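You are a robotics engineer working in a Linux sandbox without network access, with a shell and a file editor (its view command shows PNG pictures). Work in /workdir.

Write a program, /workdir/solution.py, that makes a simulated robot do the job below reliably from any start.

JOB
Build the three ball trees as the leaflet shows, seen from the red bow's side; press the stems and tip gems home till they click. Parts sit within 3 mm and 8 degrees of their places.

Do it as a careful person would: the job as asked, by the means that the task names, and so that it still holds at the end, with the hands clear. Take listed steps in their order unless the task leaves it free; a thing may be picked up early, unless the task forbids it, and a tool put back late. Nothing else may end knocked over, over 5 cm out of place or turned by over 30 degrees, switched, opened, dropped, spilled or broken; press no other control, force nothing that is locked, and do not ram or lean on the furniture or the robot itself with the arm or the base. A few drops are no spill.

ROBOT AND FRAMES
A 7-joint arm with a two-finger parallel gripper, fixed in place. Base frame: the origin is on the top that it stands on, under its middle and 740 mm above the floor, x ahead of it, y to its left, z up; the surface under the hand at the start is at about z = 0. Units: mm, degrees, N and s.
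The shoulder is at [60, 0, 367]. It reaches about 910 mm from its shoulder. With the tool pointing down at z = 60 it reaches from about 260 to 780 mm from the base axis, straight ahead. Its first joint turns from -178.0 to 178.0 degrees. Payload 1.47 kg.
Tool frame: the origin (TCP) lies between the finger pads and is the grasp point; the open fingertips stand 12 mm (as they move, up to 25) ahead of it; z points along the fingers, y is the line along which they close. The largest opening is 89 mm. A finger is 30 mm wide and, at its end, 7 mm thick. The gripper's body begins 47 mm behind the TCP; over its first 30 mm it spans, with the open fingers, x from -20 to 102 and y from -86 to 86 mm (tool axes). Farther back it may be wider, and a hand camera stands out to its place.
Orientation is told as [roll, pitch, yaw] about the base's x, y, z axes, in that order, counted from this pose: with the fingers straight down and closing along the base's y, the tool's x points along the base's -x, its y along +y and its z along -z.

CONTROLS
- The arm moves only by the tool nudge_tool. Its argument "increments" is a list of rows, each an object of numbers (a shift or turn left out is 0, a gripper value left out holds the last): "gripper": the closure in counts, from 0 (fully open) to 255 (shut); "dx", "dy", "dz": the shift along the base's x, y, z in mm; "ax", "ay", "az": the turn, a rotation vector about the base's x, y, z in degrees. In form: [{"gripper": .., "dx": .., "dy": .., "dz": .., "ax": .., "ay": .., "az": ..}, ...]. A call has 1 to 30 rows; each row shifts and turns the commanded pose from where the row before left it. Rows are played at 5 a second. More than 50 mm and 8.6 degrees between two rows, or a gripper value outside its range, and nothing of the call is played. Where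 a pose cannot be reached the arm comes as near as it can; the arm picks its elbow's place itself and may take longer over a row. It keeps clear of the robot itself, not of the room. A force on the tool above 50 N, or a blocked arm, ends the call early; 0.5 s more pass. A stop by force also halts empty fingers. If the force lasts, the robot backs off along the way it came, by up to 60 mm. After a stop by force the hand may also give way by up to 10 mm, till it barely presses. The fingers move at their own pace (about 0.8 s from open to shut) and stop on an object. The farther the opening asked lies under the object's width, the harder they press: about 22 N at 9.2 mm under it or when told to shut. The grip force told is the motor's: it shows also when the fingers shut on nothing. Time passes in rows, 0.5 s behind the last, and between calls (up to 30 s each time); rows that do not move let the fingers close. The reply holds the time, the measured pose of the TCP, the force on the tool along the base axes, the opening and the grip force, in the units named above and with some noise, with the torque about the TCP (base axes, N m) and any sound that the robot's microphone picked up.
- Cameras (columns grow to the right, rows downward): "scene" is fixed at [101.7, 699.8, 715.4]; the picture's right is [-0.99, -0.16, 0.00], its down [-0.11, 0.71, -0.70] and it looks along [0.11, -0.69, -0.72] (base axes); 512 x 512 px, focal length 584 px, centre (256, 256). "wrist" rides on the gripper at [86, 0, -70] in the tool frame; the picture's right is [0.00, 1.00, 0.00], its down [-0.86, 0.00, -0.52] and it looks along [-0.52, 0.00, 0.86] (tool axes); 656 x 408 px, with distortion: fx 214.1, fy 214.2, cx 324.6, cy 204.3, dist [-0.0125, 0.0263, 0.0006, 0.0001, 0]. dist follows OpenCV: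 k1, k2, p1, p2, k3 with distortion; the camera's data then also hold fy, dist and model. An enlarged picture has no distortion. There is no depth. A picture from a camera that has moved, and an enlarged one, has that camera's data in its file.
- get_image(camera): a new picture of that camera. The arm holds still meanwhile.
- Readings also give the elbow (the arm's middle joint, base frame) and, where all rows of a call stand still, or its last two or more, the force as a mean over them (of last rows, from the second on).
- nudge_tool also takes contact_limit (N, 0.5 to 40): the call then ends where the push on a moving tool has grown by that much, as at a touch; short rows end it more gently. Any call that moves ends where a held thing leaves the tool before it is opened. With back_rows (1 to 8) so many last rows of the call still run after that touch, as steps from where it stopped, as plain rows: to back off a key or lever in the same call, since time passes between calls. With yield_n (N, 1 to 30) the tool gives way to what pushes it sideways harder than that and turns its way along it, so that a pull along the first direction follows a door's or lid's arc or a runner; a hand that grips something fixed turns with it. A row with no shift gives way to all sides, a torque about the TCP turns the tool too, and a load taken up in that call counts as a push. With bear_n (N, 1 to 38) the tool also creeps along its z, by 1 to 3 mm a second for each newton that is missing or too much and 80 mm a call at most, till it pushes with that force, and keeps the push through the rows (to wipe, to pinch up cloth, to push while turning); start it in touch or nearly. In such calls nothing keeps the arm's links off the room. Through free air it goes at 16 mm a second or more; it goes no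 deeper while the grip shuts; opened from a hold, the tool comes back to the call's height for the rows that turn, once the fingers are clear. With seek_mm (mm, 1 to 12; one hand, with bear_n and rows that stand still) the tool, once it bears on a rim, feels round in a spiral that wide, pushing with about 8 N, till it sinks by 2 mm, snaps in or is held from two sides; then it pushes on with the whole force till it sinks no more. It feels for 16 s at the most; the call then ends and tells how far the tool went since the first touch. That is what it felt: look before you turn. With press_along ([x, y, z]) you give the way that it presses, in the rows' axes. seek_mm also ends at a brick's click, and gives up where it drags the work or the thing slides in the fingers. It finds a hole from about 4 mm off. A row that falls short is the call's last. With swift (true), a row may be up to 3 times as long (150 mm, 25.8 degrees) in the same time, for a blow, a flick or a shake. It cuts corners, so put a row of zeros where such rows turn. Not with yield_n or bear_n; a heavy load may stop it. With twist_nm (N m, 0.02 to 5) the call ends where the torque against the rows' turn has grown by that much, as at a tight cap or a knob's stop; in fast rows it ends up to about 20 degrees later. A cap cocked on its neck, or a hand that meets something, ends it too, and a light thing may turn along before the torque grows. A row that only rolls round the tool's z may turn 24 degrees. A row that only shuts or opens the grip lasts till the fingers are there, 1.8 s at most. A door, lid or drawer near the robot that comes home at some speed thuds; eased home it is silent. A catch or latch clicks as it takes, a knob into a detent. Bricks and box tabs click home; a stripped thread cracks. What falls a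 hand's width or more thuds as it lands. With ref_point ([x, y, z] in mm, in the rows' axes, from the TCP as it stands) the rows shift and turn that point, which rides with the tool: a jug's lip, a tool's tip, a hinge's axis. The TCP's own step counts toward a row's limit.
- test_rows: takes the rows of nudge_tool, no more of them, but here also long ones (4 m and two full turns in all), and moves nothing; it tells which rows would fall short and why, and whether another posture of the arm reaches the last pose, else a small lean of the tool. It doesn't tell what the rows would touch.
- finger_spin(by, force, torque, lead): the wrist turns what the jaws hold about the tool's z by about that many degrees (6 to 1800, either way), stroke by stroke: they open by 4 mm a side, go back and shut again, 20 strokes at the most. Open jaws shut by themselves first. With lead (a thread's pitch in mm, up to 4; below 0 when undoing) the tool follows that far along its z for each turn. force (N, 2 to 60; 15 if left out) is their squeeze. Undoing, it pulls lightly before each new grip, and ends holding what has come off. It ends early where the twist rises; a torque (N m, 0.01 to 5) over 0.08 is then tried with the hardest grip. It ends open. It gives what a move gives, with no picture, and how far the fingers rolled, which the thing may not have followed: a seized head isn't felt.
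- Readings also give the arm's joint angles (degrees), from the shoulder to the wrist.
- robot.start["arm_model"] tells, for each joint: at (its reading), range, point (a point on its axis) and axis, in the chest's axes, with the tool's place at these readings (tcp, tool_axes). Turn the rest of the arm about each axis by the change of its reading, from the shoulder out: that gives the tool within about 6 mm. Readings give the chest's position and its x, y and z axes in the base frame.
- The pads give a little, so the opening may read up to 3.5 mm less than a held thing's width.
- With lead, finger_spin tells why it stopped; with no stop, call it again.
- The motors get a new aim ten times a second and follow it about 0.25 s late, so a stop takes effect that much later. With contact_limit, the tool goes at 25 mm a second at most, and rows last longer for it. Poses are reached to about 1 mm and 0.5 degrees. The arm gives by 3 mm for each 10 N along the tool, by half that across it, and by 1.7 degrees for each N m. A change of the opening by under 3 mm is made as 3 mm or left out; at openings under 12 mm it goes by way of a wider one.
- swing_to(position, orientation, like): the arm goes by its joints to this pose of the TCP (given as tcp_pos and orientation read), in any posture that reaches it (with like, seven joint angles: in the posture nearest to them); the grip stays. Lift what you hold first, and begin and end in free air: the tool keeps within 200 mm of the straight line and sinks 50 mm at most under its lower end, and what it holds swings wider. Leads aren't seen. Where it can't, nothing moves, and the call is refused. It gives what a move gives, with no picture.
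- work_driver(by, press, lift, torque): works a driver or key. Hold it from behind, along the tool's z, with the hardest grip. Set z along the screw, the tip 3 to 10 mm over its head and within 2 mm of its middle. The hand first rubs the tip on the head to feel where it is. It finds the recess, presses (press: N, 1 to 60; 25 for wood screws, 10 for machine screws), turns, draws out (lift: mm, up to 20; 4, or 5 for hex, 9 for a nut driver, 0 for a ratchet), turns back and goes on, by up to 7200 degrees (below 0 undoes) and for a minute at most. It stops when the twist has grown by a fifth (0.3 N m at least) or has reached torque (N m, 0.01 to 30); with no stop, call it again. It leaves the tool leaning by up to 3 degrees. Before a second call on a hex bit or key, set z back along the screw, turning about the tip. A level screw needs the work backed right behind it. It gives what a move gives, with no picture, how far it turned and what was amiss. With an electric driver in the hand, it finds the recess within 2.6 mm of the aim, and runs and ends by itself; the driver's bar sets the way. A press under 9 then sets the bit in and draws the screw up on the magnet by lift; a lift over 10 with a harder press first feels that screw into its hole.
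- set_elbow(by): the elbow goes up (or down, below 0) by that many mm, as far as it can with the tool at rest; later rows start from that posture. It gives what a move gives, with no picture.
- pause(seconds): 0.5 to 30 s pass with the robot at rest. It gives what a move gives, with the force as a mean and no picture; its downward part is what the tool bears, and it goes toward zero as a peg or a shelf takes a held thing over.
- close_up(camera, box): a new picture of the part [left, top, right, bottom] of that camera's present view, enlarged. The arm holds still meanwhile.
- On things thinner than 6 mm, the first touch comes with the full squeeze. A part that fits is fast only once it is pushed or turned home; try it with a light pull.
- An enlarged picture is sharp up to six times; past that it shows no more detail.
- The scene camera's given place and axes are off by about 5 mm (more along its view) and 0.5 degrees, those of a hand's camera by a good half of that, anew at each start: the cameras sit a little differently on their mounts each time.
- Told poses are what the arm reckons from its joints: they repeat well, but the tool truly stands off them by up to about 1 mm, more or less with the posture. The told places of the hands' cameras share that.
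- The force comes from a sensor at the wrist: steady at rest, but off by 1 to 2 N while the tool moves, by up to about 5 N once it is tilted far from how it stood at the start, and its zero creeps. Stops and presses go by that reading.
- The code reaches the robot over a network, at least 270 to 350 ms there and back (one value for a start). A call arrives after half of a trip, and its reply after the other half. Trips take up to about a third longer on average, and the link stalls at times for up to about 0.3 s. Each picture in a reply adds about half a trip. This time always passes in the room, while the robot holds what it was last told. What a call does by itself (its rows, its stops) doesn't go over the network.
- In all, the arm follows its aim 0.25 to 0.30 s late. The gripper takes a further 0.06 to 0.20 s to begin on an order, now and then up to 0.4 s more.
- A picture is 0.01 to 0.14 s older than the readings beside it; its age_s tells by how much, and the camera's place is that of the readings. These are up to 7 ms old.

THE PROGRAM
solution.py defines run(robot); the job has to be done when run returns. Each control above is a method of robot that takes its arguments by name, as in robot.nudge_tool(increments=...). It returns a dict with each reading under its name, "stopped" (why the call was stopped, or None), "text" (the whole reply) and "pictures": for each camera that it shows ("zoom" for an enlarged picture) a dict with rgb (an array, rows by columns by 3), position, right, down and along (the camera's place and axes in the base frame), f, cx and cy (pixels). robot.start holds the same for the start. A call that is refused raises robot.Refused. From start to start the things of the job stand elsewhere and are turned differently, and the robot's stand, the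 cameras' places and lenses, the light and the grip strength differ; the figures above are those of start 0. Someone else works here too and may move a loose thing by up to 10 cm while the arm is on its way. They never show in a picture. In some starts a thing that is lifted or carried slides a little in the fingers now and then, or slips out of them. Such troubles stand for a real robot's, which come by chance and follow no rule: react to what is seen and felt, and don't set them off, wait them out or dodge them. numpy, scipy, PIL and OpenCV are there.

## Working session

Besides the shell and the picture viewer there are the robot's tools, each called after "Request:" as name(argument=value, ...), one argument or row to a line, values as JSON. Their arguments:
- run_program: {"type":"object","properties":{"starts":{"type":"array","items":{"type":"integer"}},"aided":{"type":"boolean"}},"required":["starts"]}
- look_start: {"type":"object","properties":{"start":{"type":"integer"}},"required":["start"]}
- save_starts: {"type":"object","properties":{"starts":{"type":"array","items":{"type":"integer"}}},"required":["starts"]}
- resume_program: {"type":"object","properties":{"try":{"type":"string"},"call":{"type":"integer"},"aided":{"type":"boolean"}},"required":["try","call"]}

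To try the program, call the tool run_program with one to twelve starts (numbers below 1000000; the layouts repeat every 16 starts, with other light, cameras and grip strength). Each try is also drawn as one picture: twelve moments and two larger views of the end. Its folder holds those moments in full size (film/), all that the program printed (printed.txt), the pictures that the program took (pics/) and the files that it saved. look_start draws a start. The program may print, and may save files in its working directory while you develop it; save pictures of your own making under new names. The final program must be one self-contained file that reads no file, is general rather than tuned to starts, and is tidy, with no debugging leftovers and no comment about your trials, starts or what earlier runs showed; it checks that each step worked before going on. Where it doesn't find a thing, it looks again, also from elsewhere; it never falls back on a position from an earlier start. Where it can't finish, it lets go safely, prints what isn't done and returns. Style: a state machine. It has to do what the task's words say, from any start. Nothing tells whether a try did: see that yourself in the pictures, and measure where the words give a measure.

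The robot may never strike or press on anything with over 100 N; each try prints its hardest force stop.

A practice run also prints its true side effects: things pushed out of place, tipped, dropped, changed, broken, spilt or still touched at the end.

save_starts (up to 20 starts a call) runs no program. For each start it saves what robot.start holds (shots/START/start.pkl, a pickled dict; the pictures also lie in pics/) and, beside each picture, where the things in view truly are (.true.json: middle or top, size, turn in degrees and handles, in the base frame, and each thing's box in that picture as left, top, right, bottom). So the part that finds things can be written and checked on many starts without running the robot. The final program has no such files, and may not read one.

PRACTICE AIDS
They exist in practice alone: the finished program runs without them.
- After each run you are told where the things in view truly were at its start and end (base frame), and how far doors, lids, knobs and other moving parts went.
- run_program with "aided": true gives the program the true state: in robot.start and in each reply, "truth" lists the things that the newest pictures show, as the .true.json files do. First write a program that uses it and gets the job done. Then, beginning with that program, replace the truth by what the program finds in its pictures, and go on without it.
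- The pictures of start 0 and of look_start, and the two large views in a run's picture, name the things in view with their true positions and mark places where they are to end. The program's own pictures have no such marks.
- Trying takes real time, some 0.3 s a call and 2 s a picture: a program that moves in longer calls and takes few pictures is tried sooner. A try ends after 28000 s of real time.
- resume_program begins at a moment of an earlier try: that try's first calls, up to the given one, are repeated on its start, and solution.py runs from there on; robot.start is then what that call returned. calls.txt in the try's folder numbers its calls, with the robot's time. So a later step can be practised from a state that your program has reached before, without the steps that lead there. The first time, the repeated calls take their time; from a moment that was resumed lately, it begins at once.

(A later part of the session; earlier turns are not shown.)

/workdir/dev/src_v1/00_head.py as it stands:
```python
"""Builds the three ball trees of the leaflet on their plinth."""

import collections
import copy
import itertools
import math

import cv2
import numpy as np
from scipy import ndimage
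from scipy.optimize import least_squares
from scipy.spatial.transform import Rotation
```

```bash
cd /workdir && cat src/00_head.py src/10_geom.py src/20_robot.py src/30_arm.py
```

```text
"""Builds the three ball trees of the leaflet on their plinth."""

import collections
import copy
import heapq
import itertools
import math

import cv2
import numpy as np
from scipy import ndimage
from scipy.optimize import least_squares
from scipy.spatial.transform import Rotation

# --------------------------------------------------------------------------
# Geometry
# --------------------------------------------------------------------------

UP = np.array([0.0, 0.0, 1.0])
FLIP = np.diag([1.0, -1.0, -1.0])
TOOL_DOWN = np.diag([-1.0, 1.0, -1.0])


def vec(*values):
    return np.array(values, float)


def unit(v):
    return v / np.maximum(np.linalg.norm(v, axis=-1, keepdims=True), 1e-9)


def turn(rotation_vector):
    """The rotation matrix of a rotation vector in degrees."""
    return Rotation.from_rotvec(rotation_vector, degrees=True).as_matrix()


def turn_vector(matrix):
    return Rotation.from_matrix(matrix).as_rotvec(degrees=True)


def about_z(angle):
    return turn([0, 0, angle])


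def heading(v):
    return math.degrees(math.atan2(v[1], v[0]))


def angle_between(a, b):
    return np.degrees(np.arccos(np.clip((unit(a) * unit(b)).sum(axis=-1), -1, 1)))


def turn_onto(a, b):
    """The shortest rotation that takes direction a to direction b."""
    axis = np.cross(a, b)
    if np.linalg.norm(axis) < 1e-6:
        axis = np.cross(a, vec(0.6, 0.48, 0.64))
    return turn(unit(axis) * angle_between(a, b))


def circle(radius, z, count):
    a = np.arange(count) * 2 * math.pi / count
    return np.c_[radius * np.cos(a), radius * np.sin(a), np.full(count, z)]


def tool_axes(bearing, lean=0.0):
    """Fingers down, the camera's side toward `bearing`; `lean` raises that side."""
    return about_z(bearing + 180) @ TOOL_DOWN @ turn([0, lean, 0])


class Pose:
    """A place p with axes R (as columns)."""

    def __init__(self, p, R=None):
        self.p = np.array(p, float)
        self.R = np.eye(3) if R is None else np.array(R, float)

    def __matmul__(self, other):
        return Pose(self.at(other.p), self.R @ other.R)

    @property
    def axis(self):
        return self.R[:, 2]

    def at(self, points):
        return np.asarray(points, float) @ self.R.T + self.p

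    def local(self, points):
        return (np.asarray(points, float) - self.p) @ self.R

    def inverse(self):
        return Pose(-self.p @ self.R, self.R.T)

    def shifted(self, by):
        return Pose(self.p + by, self.R)

    def raised(self, by):
        return self.shifted(UP * by)

    def toward(self, other, share):
        swing = turn(turn_vector(other.R @ self.R.T) * share)
        return Pose(self.p + (other.p - self.p) * share, swing @ self.R)

    def spun(self, angle):
        return Pose(self.p, self.R @ about_z(angle))

    def gap(self, other):
        """Distance and angle to another pose."""
        return (np.linalg.norm(other.p - self.p),
                np.linalg.norm(turn_vector(other.R @ self.R.T)))


class Block:
    """An obstacle: a box with half sizes `half`, grown all round by `radius`."""

    def __init__(self, pose, half=(0, 0, 0), radius=0.0):
        self.pose, self.half, self.radius = pose, np.array(half, float), radius

    def distance(self, points):
        over = np.abs(self.pose.local(points)) - self.half
        outside = np.linalg.norm(np.maximum(over, 0), axis=-1)
        return outside + np.minimum(over.max(axis=-1), 0) - self.radius

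    def hides(self, eye, points):
        start = self.pose.local(eye)
        rays = self.pose.local(points) - start + 1e-9
        if not self.half.any():
            share = np.clip(-(rays @ start) / (rays ** 2).sum(axis=-1), 0, 1)
            return np.linalg.norm(start + share[..., None] * rays, axis=-1) < self.radius
        ends = [(side * (self.half + self.radius) - start) / rays for side in (1, -1)]
        enter, leave = np.minimum(*ends).max(axis=-1), np.maximum(*ends).min(axis=-1)
        return (enter < leave) & (enter < 1) & (leave > 0)


def box_in(pose, low, high, radius=0.0):
    low, high = np.array(low, float), np.array(high, float)
    return Block(pose @ Pose((low + high) / 2), (high - low) / 2, radius)


def clearance(spheres, blocks):
    """The least gap between spheres (..., n, 4) and any of the blocks."""
    gaps = [(b.distance(spheres[..., :3]) - spheres[..., 3]).min(axis=-1) for b in blocks]
    return np.min(gaps + [np.full(spheres.shape[:-2], 1000.0)], axis=0)


def near(blocks, points, reach):
    return [b for b in blocks if b.distance(np.asarray(points)).min() < reach]


def placed(spheres, pose):
    return np.c_[pose.at(spheres[:, :3]), spheres[:, 3]]


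# --------------------------------------------------------------------------
# The robot's body
# --------------------------------------------------------------------------

WIDEST = 88.8
PALM = 47.0
TABLE = box_in(Pose([0, 0, 0]), (-3000, -3000, -100), (3000, 3000, 0))
STAND = [box_in(Pose([0, 0, 0]), (-135, -140, 62), (143, 220, 101)),
         box_in(Pose([0, 0, 0]), (-40, -10, 0), (40, 90, 62), 70),
         box_in(Pose([-93, 172, 0]), (0, 0, 100), (0, 0, 1200), 40)]
COLUMN = box_in(Pose([60, 0, 0]), (0, 0, 100), (0, 0, 367), 65)


def finger_reach(opening):
    """How far the fingertips stand ahead of the TCP at this opening."""
    return 25 - 0.88 * (55 - math.sqrt(55 ** 2 - (opening / 2 - 7) ** 2))


def finger_spheres(opening):
    tip, inner = finger_reach(opening), opening / 2
    one = [(x, inner + 3.5, tip - back, 3.5)
           for x in (-12, -4, 4, 12) for back in (3, 11, 19, 28, 37)]
    one += [(x, inner + y, tip, 0) for x in (-15, 15) for y in (0, 7)]
    one += [(x, inner + 8, tip - back, 5.5) for x in (-4, 4) for back in (15, 25, 35)]
    one += [(0, inner + 13, tip - 46, 12), (0, 42 + 0.36 * opening, -42 - 0.25 * opening, 12),
            (0, 27 + 0.45 * opening, -32 - 0.15 * opening, 11)]
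    one = np.array(one)
    return np.vstack([one, one * (1, -1, 1, 1)])


def finger_blocks(tool, opening):
    """The fingers as they stand in a camera's way."""
    tip, inner = finger_reach(opening), opening / 2
    sizes = [(30, 7, 42, 0), (22, 14, 70, 8)]
    return [Block(tool @ Pose([0, side * (inner + y / 2), tip - back - z / 2]),
                  (x / 2, y / 2, z / 2), 0.6) for x, y, z, back in sizes for side in (1, -1)]


def hand_spheres(opening):
    """The gripper and its camera, as spheres in the tool frame."""
    body = [(x, y, -58, 12) for x in (-13, 13) for y in (-41, -20, 0, 20, 41)]
    body += [(0, y, z, 34) for y in (-20, 20) for z in (-85, -120)]
    body += [(97, 0, -81, 22), (75, 0, -100, 10), (55, 0, -115, 10)]
    body += [(-48, y, z, 17) for y in (-12, 12) for z in (-92, -115, -138)]
    return np.vstack([finger_spheres(opening), body])


class Chain:
    """The arm's kinematics, for many postures at a time."""

    LIMB_RADII = np.array([62, 62, 58, 52, 52, 55, 50, 50, 45.0])

    def __init__(self, start):
        model = start['arm_model']
        self.at = np.array(model['at'])
        self.low, self.high = np.array(model['range']).T
        self.points = np.array(model['point'] + [model['tcp']]) + start['chest position']
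        self.axes = unit(np.array(model['axis']))
        self.tool = Rotation.from_matrix(np.array(model['tool_axes']).T).as_matrix()
        self.shoulder = self.points[0]

    def forward(self, q):
        """Joint points with the TCP last (n, 8, 3), joint axes, and the tool's axes."""
        R = np.broadcast_to(np.eye(3), (len(q), 3, 3))
        points, axes = [np.broadcast_to(self.points[0], (len(q), 3))], []
        for i, axis in enumerate(self.axes):
            axes.append(R @ axis)
            R = R @ turn(np.outer(q[:, i] - self.at[i], axis))
            points.append(points[-1] + R @ (self.points[i + 1] - self.points[i]))
        return np.stack(points, 1), np.stack(axes, 1), R @ self.tool

    def spheres(self, q, hand):
        """The arm's limbs and the given hand spheres in these postures."""
        points, axes, R = self.forward(q)
        shoulder, elbow, wrist, flange, tcp = (points[:, i] for i in (0, 3, 5, 6, 7))
        forearm, along = axes[:, 4], R[:, :, 2]
        limbs = np.stack([(shoulder + elbow) / 2, elbow, wrist - 260 * forearm,
                          wrist - 170 * forearm, wrist - 80 * forearm, wrist,
                          flange - 100 * along, flange - 50 * along, flange], 1)
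        centres = np.concatenate([limbs, hand[:, :3] @ R.transpose(0, 2, 1) + tcp[:, None]], 1)
        radii = np.broadcast_to(np.r_[self.LIMB_RADII, hand[:, 3]], centres.shape[:2])
        return np.concatenate([centres, radii[..., None]], 2)

    def room(self, q):
        """Degrees left to the nearest end of a joint."""
        return np.minimum(q - self.low, self.high - q).min(axis=-1)

    def awkwardness(self, q):
        """Small for an elbow-up posture far from the joints' ends."""
        room = np.minimum(q - self.low, self.high - q)
        tight = (np.maximum(0, 1 - room / 30) ** 2).sum(axis=-1)
        return (3 * tight + (q[..., 2] / 70) ** 2 + (q[..., 4] / 130) ** 2
                + (q[..., 6] / 300) ** 2)

    def solve(self, poses, q, rounds=8, relax=False):
        """Postures near q that reach the poses, and which of them got there."""
        p, R = np.array([x.p for x in poses]), np.array([x.R for x in poses])
        q = np.array(q, float)
        for k in range(rounds + 1):
            points, axes, tool = self.forward(q)
            spin = Rotation.from_matrix(R @ tool.transpose(0, 2, 1)).as_rotvec()
            miss = np.c_[(p - points[:, 7]) / 300, spin]
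            if k == rounds:
                return q, np.abs(miss).max(axis=1) < 0.003
            J = np.concatenate([np.cross(axes, points[:, 7:] - points[:, :7]) / 300, axes], 2)
            Jt = J.transpose(0, 2, 1)
            inverse = J @ np.linalg.inv(Jt @ J + 0.002 * np.eye(6))
            step = np.degrees(inverse @ miss[..., None])[..., 0]
            if relax and k < rounds - 5:
                nudged = q[:, None] + 0.1 * np.eye(7)
                slope = (self.awkwardness(nudged) - self.awkwardness(q)[:, None]) / 0.1
                wish = np.clip(-500 * slope, -10, 10)[..., None]
                step += (wish - inverse @ (Jt @ wish))[..., 0]
            step /= np.maximum(1, np.abs(step).max(axis=1, keepdims=True) / 25)
            q = np.clip(q + step, self.low + 1, self.high - 1)

    def postures(self, poses, flipped=True):
        """Postures from several first guesses: (index of the pose, posture) pairs."""
        if not poses:
            return np.zeros(0, int), np.zeros((0, 7))
        wrists = [(0, 60), (70, 60), (-70, 60), (150, 10), (-150, 10)][:5 if flipped else 3]
        goals = [x for x in poses for _ in wrists]
        q = np.array([[heading(x.p - self.shoulder), 10, 0, 120, *wrist, 0]
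                      for x in poses for wrist in wrists], float)
        left = self.forward(q)[2].transpose(0, 2, 1) @ np.array([x.R for x in goals])
        q[:, 6] = np.degrees(np.arctan2(left[:, 1, 0] - left[:, 0, 1],
                                        left[:, 0, 0] + left[:, 1, 1]))
        q, reached = self.solve(goals, q, 28, relax=True)
        reached &= (self.room(q) > 4) & (q[:, 3] > 32)
        return np.repeat(np.arange(len(poses)), len(wrists))[reached], q[reached]

    def follow(self, q, start, end):
        """The postures along a straight move, or None where it leaves the reach."""
        distance, angle = start.gap(end)
        steps = 1 + int(max(distance / 25, angle / 8))
        path = [q]
        for k in range(1, steps + 1):
            moved, reached = self.solve([start.toward(end, k / steps)], [path[-1]], 4)
            if not reached[0] or self.room(moved[0]) < 3 or moved[0, 3] < 30 \
                    or np.abs(moved[0] - path[-1]).max() > 20:
                return None
            path.append(moved[0])


# --------------------------------------------------------------------------
# Moving
# --------------------------------------------------------------------------

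CRUISE = 200.0
EMPTY = 4.0


class Setback(Exception):
    """A step did not go as planned; the state machine decides what follows."""


class Arm:
    """Moves the arm and keeps its latest readings."""

    def __init__(self, robot):
        self.robot = robot
        self.chain = Chain(robot.start)
        self.load = np.zeros((0, 4))
        self.clicks = 0
        self.read(robot.start)
        self.aim = self.pose

    def read(self, reply):
        axes = Rotation.from_euler('xyz', reply['orientation'], degrees=True).as_matrix()
        self.pose = Pose(reply['tcp_pos'], axes @ TOOL_DOWN)
        self.q = np.array(reply['joint angles'])
        self.opening = reply['opening']
        self.force = np.array(reply['force'])
        self.stopped = reply['stopped']
        self.clicks += any(sound in str(reply.get('heard')) for sound in ('snap', 'click'))

    def hand(self):
        return np.vstack([hand_spheres(self.opening), self.load])

    def grip(self, opening):
        counts = round(255 * (1 - min(opening, WIDEST) / WIDEST))
        self.read(self.robot.nudge_tool(increments=[{'gripper': counts}]))

    def nudge(self, steps, **options):
        rows = [dict(zip(('dx', 'dy', 'dz', 'ax', 'ay', 'az'), step.tolist())) for step in steps]
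        self.read(self.robot.nudge_tool(increments=rows, **options))
        if len(self.load) and self.opening < EMPTY:
            raise Setback('the part has left the fingers')

    def command(self, goal, step=40.0, **options):
        """Sends the aim straight to the goal; False if the move was stopped."""
        start = self.aim
        distance, angle = start.gap(goal)
        count = 1 + int(max(distance / step, angle / 7))
        if count > 30:
            return (self.command(start.toward(goal, 0.5), step, **options)
                    and self.command(goal, step, **options))
        change = np.r_[goal.p - start.p, turn_vector(goal.R @ start.R.T)] / count
        self.nudge([change] * count, **options)
        self.aim = goal
        if self.stopped and distance > 0.1:
            share = (self.pose.p - start.p) @ (goal.p - start.p) / distance ** 2
            self.aim = start.toward(goal, share)
        return not self.stopped

    def glide(self, goal, step=40.0, **options):
        """Moves straight through free air."""
        for _ in range(2):
            if not self.command(goal, step, **options):
                raise Setback(f'a move was stopped: {self.stopped}')
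            off, askew = goal.gap(self.pose)
            if off < 2 and askew < 1.2:
                return
            self.aim = self.pose
        if off > 5 or askew > 3:
            raise Setback('a move fell short')

    def creep(self, goal):
        """Moves straight through air that ought to be free, ready to stop at a touch."""
        self.glide(goal, contact_limit=8)

    def feel(self, goal, step=5.0):
        """Moves slowly toward something; True if it was touched on the way."""
        return not self.command(goal, step, contact_limit=5)

    def rub(self, radius, sink=1.2):
        """Circles lightly on what the load has touched, so that it slips off an edge."""
        ring = circle(radius, -sink, 6)
        self.nudge(np.diff(np.vstack([UP * 0, ring, ring[0], UP * -sink]), axis=0))
        self.aim = self.aim.raised(-sink)

    def cruise_pose(self, pose, hand):
        """The pose, raised until the hand is above everything on the table."""
        spheres = placed(hand, pose)
        return pose.raised(max(0, CRUISE + 8 - (spheres[:, 2] - spheres[:, 3]).min()))

    def pose_of(self, q):
        points, _, R = self.chain.forward(q[None])
        return Pose(points[0, 7], R[0])

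    def free(self, path, hand, blocks, margin):
        """Whether postures keep clear of the blocks and of the robot's own column."""
        spheres = self.chain.spheres(path, hand)
        return (clearance(spheres, blocks + STAND).min() > margin
                and clearance(spheres[:, 5:], [COLUMN]).min() > 5)

    def can_swing(self, q_from, q_to, blocks, margin):
        count = 2 + int(np.abs(q_to - q_from).max() / 5)
        path = np.linspace(q_from, q_to, count)
        hand = self.hand()
        spheres = self.chain.spheres(path, hand)
        if (spheres[:, 9:, 2] - spheres[:, 9:, 3]).min() < CRUISE - 12 \
                or (spheres[:, :9, 2] - spheres[:, :9, 3]).min() < CRUISE - 40:
            return False
        first, last = clearance(spheres[[0, -1]], blocks + STAND) - 3
        return self.free(path, hand, blocks, min(margin, first, max(last, 1)))

    def stopovers(self, goal):
        """Postures that may serve on the way to a goal posture."""
        postures, facings = [], []
        for q in (self.q, goal):
            pose = self.pose_of(q)
            out = (pose.p - self.chain.shoulder) * (1, 1, 0)
            facings.append(heading(out))
            for shift in (UP * 70, UP * 150, UP * 70 - unit(out) * 90, UP * 70 + unit(out) * 90):
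                path = self.chain.follow(q, pose, pose.shifted(shift))
                postures += [] if path is None else [path[-1]]
        for share in (0, 0.33, 0.67, 1):
            between = self.q + (goal - self.q) * share
            facing = facings[0] + (facings[1] - facings[0]) * share
            postures += [vec(facing, -20, 0, 122, 0, 78, between[6]),
                         vec(facing, -42, 0, 148, 0, 74, between[6]),
                         vec(facing, -20, 0, 112, *between[4:]),
                         vec(facing, -45, 0, 125, *between[4:]),
                         between * (1, 0, 1, 0, 1, 1, 1) + (0, 0, 0, 115, 0, 0, 0)]
        return postures

    def route(self, goal, blocks):
        """The postures to swing through to a goal posture, or None."""
        if self.can_swing(self.q, goal, blocks, 20):
            return [goal]
        nodes = [self.q, goal] + self.stopovers(goal)
        for margin in (20, 6):
            ways, done = [(0.0, 0.0, [0])], set()
            while ways:
                _, cost, way = heapq.heappop(ways)
                here = nodes[way[-1]]
                if way[-1] in done or (len(way) > 1 and not self.can_swing(
                        nodes[way[-2]], here, blocks, margin)):
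                    continue
                if way[-1] == 1:
                    return [nodes[k] for k in way[1:]]
                done.add(way[-1])
                for k, q in enumerate(nodes):
                    so_far = cost + 40 + np.abs(q - here).max()
                    heapq.heappush(ways, (so_far + np.abs(goal - q).max(), so_far, way + [k]))
        return None

    def swing(self, q, splits=3):
        pose = self.pose_of(q)
        angles = Rotation.from_matrix(pose.R @ TOOL_DOWN).as_euler('xyz', degrees=True)
        try:
            self.read(self.robot.swing_to(position=pose.p.tolist(),
                                          orientation=angles.tolist(), like=q.tolist()))
        except self.robot.Refused:
            return splits > 0 and self.swing((self.q + q) / 2, splits - 1) \
                and self.swing(q, splits - 1)
        arrived = not self.stopped and pose.gap(self.pose)[0] < 3
        self.aim = pose if arrived else self.pose
        if self.stopped:
            raise Setback(f'a swing was stopped: {self.stopped}')
        return arrived

    def rise(self):
        """Goes straight up to the cruising height."""
        goal = self.cruise_pose(self.aim, self.hand())
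        if goal.p[2] > self.aim.p[2] + 5:
            self.glide(goal)

    def travel(self, q, blocks):
        """Swings to a posture at cruising height; False if there is no way."""
        self.rise()
        way = self.route(q, blocks)
        return way is not None and all(self.swing(posture) for posture in way)

    def effort(self, q):
        """A cost for going to postures."""
        far = np.abs(q - self.q) * vec(1, 1, 1, 1, 0.7, 0.7, 0.4)
        return self.chain.awkwardness(q) + far.max(axis=-1) / 100
```

```bash
cd /workdir && cat src/90_job.py
```

```text
# --------------------------------------------------------------------------
# The job
# --------------------------------------------------------------------------

# Arcs to survey the bench from: facings, the camera's side, and the radius.
SWEEPS = ((range(-100, 101, 20), 1, 340), (range(-150, 121, 20), -1, 300),
          (range(-130, 121, 15), 1, 480))
PATIENCE = 9
FIRM_PUSH = 32.0


class Builder:
    """The state machine. Each state is a method that returns the next state.

    survey, calibrate, take_stock; then for each part choose, inspect, prepare,
    pick, carry, hover, aim, lower, check; at last review and finish. Whatever
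    goes wrong leads to recover, and from there to search, find_plinth,
    set_aside or another try.
    """

    def __init__(self, robot):
        self.robot = robot
        self.arm = Arm(robot)
        self.camera = Camera(self.arm)
        self.scene = Scene()
        self.planner = Planner(self.arm, self.camera, self.scene)
        self.visits = collections.Counter()
        self.overview, self.plinth_guesses, self.tried_grips = [], [], []
        self.unreviewed = list(self.scene.trees)
        self.tree = self.kind = self.part = self.hold = self.plan = self.way = None
        self.after_pick = self.last_seen = None
        self.pressed = self.plinth_is_fresh = False

    def run(self):
        state = self.survey
        while state is not None:
            self.visits[state] += 1
            if self.visits[state] > PATIENCE:
                state = self.give_up
            try:
                state = state()
            except Exception as trouble:
                print(f'{state.__name__}: {trouble}')
                state = None if state == self.finish else self.recover
        self.report()

    # ---- taking pictures

    def look(self, points, margin, earlier=(), zenith=28, spread_bearings=False):
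        """A picture of the points from a direction unlike the earlier ones."""
        arm = self.arm
        middle = np.reshape(points, (-1, 3)).mean(axis=0)
        arm.rise()
        for q in itertools.islice(self.planner.viewpoints(middle, earlier, zenith,
                                                          spread_bearings), 8):
            if arm.travel(q, self.scene.obstacles()):
                return self.camera.frame(points, margin).behind(self.load_blocks())
        raise Setback('there is no place to look from')

    def looks(self, count, points, margin, zenith):
        views = []
        for _ in range(count):
            views.append(self.look(points, margin, views, zenith, spread_bearings=True))
        return views

    def load_blocks(self):
        return [] if self.hold is None else [self.kind.block(self.arm.pose @ self.hold)]

    def unhidden(self, view, part):
        return view.toward(part.pose.p, part.kind.bound, self.scene.obstacles([part]) + STAND)

    def sweep(self, number):
        """Pictures of the bench from an arc round the base."""
        arm, views = self.arm, []
        facings, side, radius = SWEEPS[number % len(SWEEPS)]
        if heading(arm.pose.p - arm.chain.shoulder) > np.mean(facings):
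            facings = facings[::-1]
        for facing in facings:
            place = arm.chain.shoulder * (1, 1, 0) + about_z(facing) @ vec(radius, 0, 400)
            _, q = arm.chain.postures([Pose(place, tool_axes(facing + 90 * side, 15))], False)
            if len(q) and arm.travel(q[arm.chain.awkwardness(q).argmin()], self.scene.obstacles()):
                views.append(self.camera.take(vec(200, 14), vec(545, 229)).behind(self.load_blocks()))
        return views

    def chart(self, views, step=3, middle=(260, 0), half=(590, 850)):
        views = [view.behind(self.scene.standing()) for view in views]
        middle = np.array(middle[:2], float)
        return Map(views, self.scene.wood, middle - half, middle + half, step)

    # ---- getting to know the bench

    def survey(self):
        arm, scene = self.arm, self.scene
        out = np.linalg.norm(arm.pose.p[:2])
        arm.glide(Pose([*arm.pose.p[:2] * min(1, 420 / out), max(380, arm.pose.p[2])], arm.pose.R))
        self.overview = self.sweep(self.visits[self.survey] - 1)
        scene.wood = wood_tone(self.overview)
        chart = self.chart(self.overview, 4)
        scene.leaflet = find_leaflet(chart)
        scene.boards = find_boards(chart, scene.back)
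        self.plinth_guesses = find_plinths(chart)
        return self.calibrate

    def calibrate(self):
        """Measures the plinth, the side of its bow, and the camera's true place."""
        for guess in self.plinth_guesses:
            views = []
            for count in range(1, 10):
                views.append(self.look(guess.at(CORNERS), 4, views, 25, spread_bearings=True))
                sights = hole_sights(guess, views)
                if count >= 3 and len(sights) < count:
                    break
                plinth = calibrate(self.camera, guess, sights) if count >= 6 else None
                bow = 0 if plinth is None else bow_ahead(plinth, views, self.scene.wood)
                if abs(bow) > 0.15:
                    self.scene.put_plinth(plinth.spun(0 if bow > 0 else 180))
                    return self.take_stock
        raise Setback('the plinth was not found')

    def take_stock(self):
        scene = self.scene
        if scene.leaflet is not None:
            scene.leaflet = fit(LEAFLET, scene.leaflet, self.overview, WIDE, LEVEL)
        scene.boards = [(fit(BOARD, board, self.overview, WIDE, LEVEL), has_rack)
                        for board, has_rack in scene.boards]
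        chart = self.chart(self.overview)
        for kind in LEAFLET_STEPS:
            if not isinstance(kind, Stem):
                scene.take_stock(kind, chart)
        self.look_at_rack()
        self.visits.clear()
        return self.choose

    def look_at_rack(self):
        scene = self.scene
        for board in (board for board, has_rack in scene.boards if has_rack):
            feet = board.at([(x, y, scene.table + 8) for x, y in RACK_HOLES])
            views = self.looks(2, np.vstack([feet + UP * 30, feet + UP * 140]), 10, 30)
            for kind in (SHORT, MEDIUM, TALL):
                pose = kind.standing_on(feet, views) if scene.wanted(kind) else None
                if pose is not None:
                    scene.parts = [part for part in scene.parts if part.kind is not kind]
                    scene.parts.append(Part(kind, pose, views))

    # ---- taking a part

    def choose(self):
        step = self.scene.next_step()
        if step is None:
            return self.review
        self.tree, self.kind = step
        self.part = next((part for part in self.scene.parts if part.kind is self.kind), None)
        if self.part is None:
            return self.search
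        return self.prepare if self.part.views else self.inspect

    def inspect(self):
        """Finds out from close by how the part lies."""
        scene, part, kind = self.scene, self.part, self.kind
        scene.parts.remove(part)
        views = []
        for count in range(1, 7):
            view = self.look(part.pose.p, kind.bound + 20, views, 28 if count < 3 else 45)
            views.append(self.unhidden(view, part))
            if not kind.shows(view, scene.wood, part.pose.p):
                break
            if count > 1:
                pose, support, lead = kind.locate(views[-3:], scene.wood, part.pose)
                if support > 0.56 and (lead > 0.05 or count > 4):
                    part.pose, part.views = pose, views[-3:]
                    scene.parts.insert(0, part)
                    return self.prepare
        else:
            scene.mistakes[kind].append(part.pose.p)
        self.last_seen = part.pose.p
        raise Setback(f'no {kind.name} is to be made out where one was seen')

    def prepare(self):
        """Plans a grip that serves to put the part on, or else to set it down better."""
        scene, planner, part = self.scene, self.planner, self.part
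        neighbours = [other for other in scene.parts if not isinstance(other.kind, Stem)]
        as_if_upright = Part(part.kind, Pose(part.pose.p))
        uses = {self.carry: lambda hold: planner.onto_tree(self.tree, hold),
                self.set_aside: lambda hold: planner.onto_board(self.kind, hold)}
        for shape, brushed, self.after_pick in (
                (part, [], self.carry), (part, [], self.set_aside),
                (part, neighbours, self.carry), (part, neighbours, self.set_aside),
                (as_if_upright, neighbours, self.set_aside)):
            self.plan = planner.pick(shape, uses[self.after_pick], self.tried_grips,
                                     scene.obstacles([part, *brushed]))
            if self.plan is not None:
                return self.pick
        scene.parts.remove(part)
        scene.parts.append(part)
        part.views = []
        raise Setback(f'there is no way to grip the {self.kind.name}')

    def pick(self):
        arm, part, kind = self.arm, self.part, self.kind
        way, hold, opening = self.plan
        self.tried_grips.append(way.goal)
        part.views = []
        arm.grip(opening)
        if not arm.travel(way.top, self.scene.obstacles()):
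            raise Setback(f'there is no way to the {kind.name}')
        arm.creep(way.gate)
        grip = part.pose.at((0, 0, kind.grip_z))
        view = self.unhidden(self.camera.frame(grip, kind.radius + 22), part)
        seen, support = best_fit(kind.shape, [part.pose], [view], spread=(2, 2, 0.2, 1, 1, 1))
        if support < 0.4:
            raise Setback(f'the {kind.name} has moved')
        goal = way.goal.shifted(seen.at((0, 0, kind.grip_z)) - grip)
        if arm.feel(goal) and goal.gap(arm.pose)[0] > 2.5:
            raise Setback('the fingers met something')
        arm.grip(0)
        if abs(arm.opening - 2 * kind.radius) > 3:
            arm.grip(opening)
            raise Setback(f'the fingers did not close on the {kind.name}')
        self.scene.parts.remove(part)
        self.take(hold)
        arm.glide(arm.aim.raised(28), 7)
        arm.rise()
        return self.after_pick

    def take(self, hold):
        self.hold = hold
        self.arm.load = np.zeros((0, 4)) if hold is None else placed(self.kind.spheres(), hold)

    def let_go(self):
        self.arm.grip(2 * self.kind.radius + RELEASE)
        self.take(None)

    # ---- putting it on

    def go_above(self, ways):
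        """Travels to the beginning of the first way that can be reached."""
        self.arm.rise()
        for self.way in itertools.islice(ways, 6):
            if self.arm.travel(self.way.top, self.scene.obstacles()):
                return True
        return False

    def carry(self):
        if self.go_above(itertools.chain(*(self.planner.onto_tree(self.tree, self.hold, margin)
                                           for margin in (1.5, 0)))):
            return self.hover
        return self.set_aside

    def hover(self):
        """Looks from above whether the part has slid in the fingers, or the plinth has moved."""
        arm, scene, kind, before = self.arm, self.scene, self.kind, self.hold
        held = arm.pose @ self.hold
        view = self.camera.frame([*held.at(kind.ends), *scene.plinth.at(CORNERS)], kind.radius + 6)
        self.see_hold(view, kind.slides(held, arm.pose.R[:, 1]))
        view = view.behind(self.load_blocks() + scene.standing())
        if best_fit(PLINTH, [scene.plinth], [view], spread=LEVEL)[1] < 0.4 \
                and not self.plinth_is_fresh:
            return self.find_plinth
        slid, turned = before.gap(self.hold)[0], angle_between(before.axis, self.hold.axis)
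        return self.carry if slid > 3.5 or turned > 5 else self.aim

    def see_hold(self, view, guesses):
        """Measures how the part sits in the fingers; the first guess is the likeliest."""
        kind, tool = self.kind, self.arm.pose
        poses = [fit(kind.shape, guess, [view], spread=(2, 1, 2, 1, 3, 1), axes=tool.R)
                 for guess in guesses]
        supports = np.array([kind.support(pose, [view]) for pose in poses])
        supports[1:] -= 0.06
        if supports.max() > 0.4:
            self.take(upright(kind, tool.inverse() @ poses[supports.argmax()]))

    def tool_at(self, level):
        """The tool's pose that has the held part in line with the tree at this height."""
        R = turn_onto(self.way.goal.R @ self.hold.axis, UP) @ self.way.goal.R
        return Pose(self.tree.at(self.scene.plinth, level).p - R @ self.hold.p, R)

    def held_at(self):
        """Where the held part's middle is, counted from the tree's foot."""
        return (self.arm.pose @ self.hold).p - self.tree.at(self.scene.plinth, 0).p

    def aim(self):
        """Brings the part close over the hole or the stem's tip and looks at both."""
        arm, scene, tree, kind = self.arm, self.scene, self.tree, self.kind
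        target = tree.target(scene.plinth)
        above = self.tool_at(tree.mouth() + 12)
        pose = self.planner.peephole(above, kind, self.hold, target)
        above = above.raised(pose.p[2] - above.p[2])
        arm.creep(above)
        arm.creep(pose)
        held = arm.pose @ self.hold
        shown = held.at([kind.ends[0], (0, 0, min(kind.ends[1][2], kind.ends[0][2] + 50))])
        view = self.camera.frame([*target, *shown], max(kind.radius, 10) + 4)
        self.see_hold(view, [held])
        found = tree.sight(scene.plinth, view.behind(self.load_blocks()))
        arm.creep(above)
        if not found and not self.plinth_is_fresh:
            return self.find_plinth
        self.plinth_is_fresh = False
        return self.lower

    def lower(self):
        """Feels the part in or on, presses it home if it clicks, and lets go."""
        arm, tree, kind = self.arm, self.tree, self.kind
        mouth = tree.mouth()
        release = tree.level(tree.built) + self.way.drop
        arm.creep(self.tool_at(mouth + 6))
        foot = (arm.pose @ self.hold).at(kind.ends[0]) - tree.at(self.scene.plinth, 0).p
        arm.command(arm.aim.shifted(vec(-foot[0], -foot[1], -2)))
        rest, clicks = arm.force, arm.clicks
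        for radius in (1.0, 1.0, 1.4, 1.8, 2.2, 2.6, None):
            aside = np.clip((arm.force - rest) * (0.25, 0.25, 0), -1, 1)
            touched = arm.feel(arm.aim.shifted(aside + UP * (release - self.held_at()[2])), 3)
            level = self.held_at()[2]
            threaded = not kind.clicks and level < mouth - TIP - 6
            if not touched or level < release + 3.5 or (threaded and radius != 1):
                break
            if radius is None:
                raise Setback(f'the {kind.name} did not go on')
            arm.rub(radius if level > mouth - 3.5 else 1.0)
        self.pressed = kind.clicks and self.push_home(rest, clicks)
        self.let_go()
        tree.built += 1
        return self.check

    def push_home(self, rest, clicks):
        """Pushes straight down, harder and harder; True if there was a click."""
        arm, start = self.arm, self.arm.pose.p[2]
        for _ in range(16):
            force = arm.force - rest
            if arm.clicks > clicks or force[2] > FIRM_PUSH or arm.pose.p[2] < start - 6:
                break
            arm.command(arm.aim.shifted(np.clip(force * (0.12, 0.12, 0), -0.6, 0.6) - UP * 1.5))
        arm.command(arm.aim.raised(0.3 * (arm.force - rest)[2]))
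        return arm.clicks > clicks

    def check(self):
        """Looks whether the part that was let go of last sits in its place."""
        scene, tree = self.scene, self.tree
        kind = self.kind = tree.kinds[tree.built - 1]
        seat = tree.at(scene.plinth, tree.level(tree.built - 1))
        views = []
        for _ in range(4):
            view = self.look(seat.at(kind.ends), kind.radius + 12, views, 42)
            views.append(view.toward(seat.p, kind.bound, scene.standing(but=tree)))
            if tree.bears(scene.plinth, views[-2:]):
                if kind.clicks and not self.pressed:
                    return self.press
                self.visits.clear()
                self.tried_grips, self.plinth_is_fresh = [], False
                return self.choose
        if not self.plinth_is_fresh:
            return self.find_plinth
        self.plinth_is_fresh = False
        tree.built -= 1
        self.last_seen = seat.p
        raise Setback(f'the {kind.name} is not in its place')

    def press(self):
        """Presses a stem or a gem home with the fingertips."""
        arm, tree, kind = self.arm, self.tree, self.kind
        self.pressed = True
        seat = tree.at(self.scene.plinth, tree.level(tree.built - 1) + 1.5).p
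        ahead = Pose([0, 0, finger_reach(0) + kind.height / 2], FLIP)
        arm.grip(0)
        if not self.go_above(self.planner.descents(kind, ahead, ahead.axis, seat, 0, 0)):
            raise Setback(f'there is no way to press the {kind.name}')
        arm.creep(self.way.goal.raised(10))
        rest, clicks = arm.force, arm.clicks
        if not arm.feel(self.way.goal.raised(-4), 2.5) or not self.push_home(rest, clicks):
            print(f'the {kind.name} was pressed, but no click was heard')
        return self.check

    # ---- when things go wrong

    def recover(self):
        """Gets the hand clear and decides how to go on."""
        arm, scene = self.arm, self.scene
        arm.aim = arm.pose
        if self.hold is not None:
            arm.grip(0)
            if arm.opening < EMPTY:
                return self.lose
        arm.rise()
        if scene.plinth is None:
            return self.survey
        if self.hold is not None:
            stuck = self.visits[self.recover] % 3 == 0 or self.tree.abandoned
            return self.set_aside if stuck else self.carry
        return self.choose if self.last_seen is None else self.search

    def lose(self):
        """The part has slipped out: it may have landed in its place, else it is searched for."""
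        over_tree = np.linalg.norm(self.held_at()[:2]) < 8
        fell_from = (self.arm.pose @ self.hold).p
        self.let_go()
        self.arm.rise()
        self.robot.pause(seconds=3)
        if over_tree:
            self.pressed = False
            self.tree.built += 1
            return self.check
        self.last_seen = fell_from
        return self.search

    def search(self):
        """Looks for the part that is needed: round where it was last, else all over the bench."""
        scene, kind, around = self.scene, self.kind, self.last_seen
        self.last_seen = None
        if around is not None:
            views = self.looks(3, vec(*around[:2], 10), 150, 12)
            chart = self.chart(views, 3, around, (180, 180))
        else:
            self.visits[self.sweep] += 1
            if self.visits[self.sweep] == 3:
                scene.mistakes[kind].clear()
            chart = self.chart(self.sweep(self.visits[self.sweep]))
        if isinstance(kind, Stem):
            self.look_at_rack()
        else:
            scene.take_stock(kind, chart)
        return self.choose

    def find_plinth(self):
        """Measures the plinth anew; it is loose and may have been moved."""
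        scene, before = self.scene, self.scene.plinth
        views = self.looks(3, before.p, 220, 15)
        chart = Map(views, scene.wood, before.p[:2] - 280, before.p[:2] + 280, 4)
        guesses = [fit(PLINTH, before, views, WIDE, LEVEL)] + find_plinths(chart, before.p[2])
        plinth, support = best_fit(PLINTH, guesses, views, spread=LEVEL)
        if support > 0.4:
            plinth = plinth.spun(0 if plinth.R[:, 0] @ before.R[:, 0] > 0 else 180)
            scene.put_plinth(plinth)
            views = self.looks(2, plinth.at(CORNERS), 10, 20)
            scene.put_plinth(fit(PLINTH, plinth, views, spread=LEVEL))
        self.plinth_is_fresh = True
        return self.check if self.hold is None else self.carry

    def set_aside(self):
        """Sets the held part down on a board, to be taken afresh."""
        arm, kind = self.arm, self.kind
        if not self.go_above(self.planner.onto_board(kind, self.hold, 1)):
            raise Setback(f'there is no place to set the {kind.name} down')
        if not arm.feel(self.way.goal.raised(10), 40):
            arm.feel(self.way.goal.raised(-4), 2.5)
        self.scene.parts.insert(0, Part(kind, arm.pose @ self.hold))
        self.let_go()
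        arm.rise()
        self.tried_grips = []
        return self.choose

    def give_up(self):
        """Leaves the present tree unfinished and goes on with the others."""
        self.visits.clear()
        self.last_seen = None
        if self.tree is None or self.tree.abandoned:
            return self.finish
        self.tree.abandoned = True
        return self.choose if self.hold is None else self.set_aside

    # ---- the end

    def review(self):
        """Looks once more at the top of each finished tree."""
        while self.unreviewed:
            self.tree = self.unreviewed.pop(0)
            if self.tree.built == len(self.tree.kinds):
                self.pressed = True
                return self.check
        return self.finish

    def finish(self):
        arm = self.arm
        arm.aim = arm.pose
        if self.hold is not None:
            arm.feel(arm.aim.raised(self.scene.table - (arm.pose @ self.hold).p[2]), 40)
            self.let_go()
        arm.rise()
        return None

    def report(self):
        for tree in self.scene.trees:
            missing = ', '.join(kind.name for kind in tree.kinds[tree.built:])
            print(f'{tree.name} tree: ' + (f'not done, it lacks {missing}' if missing else 'done'))


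def run(robot):
    Builder(robot).run()
```

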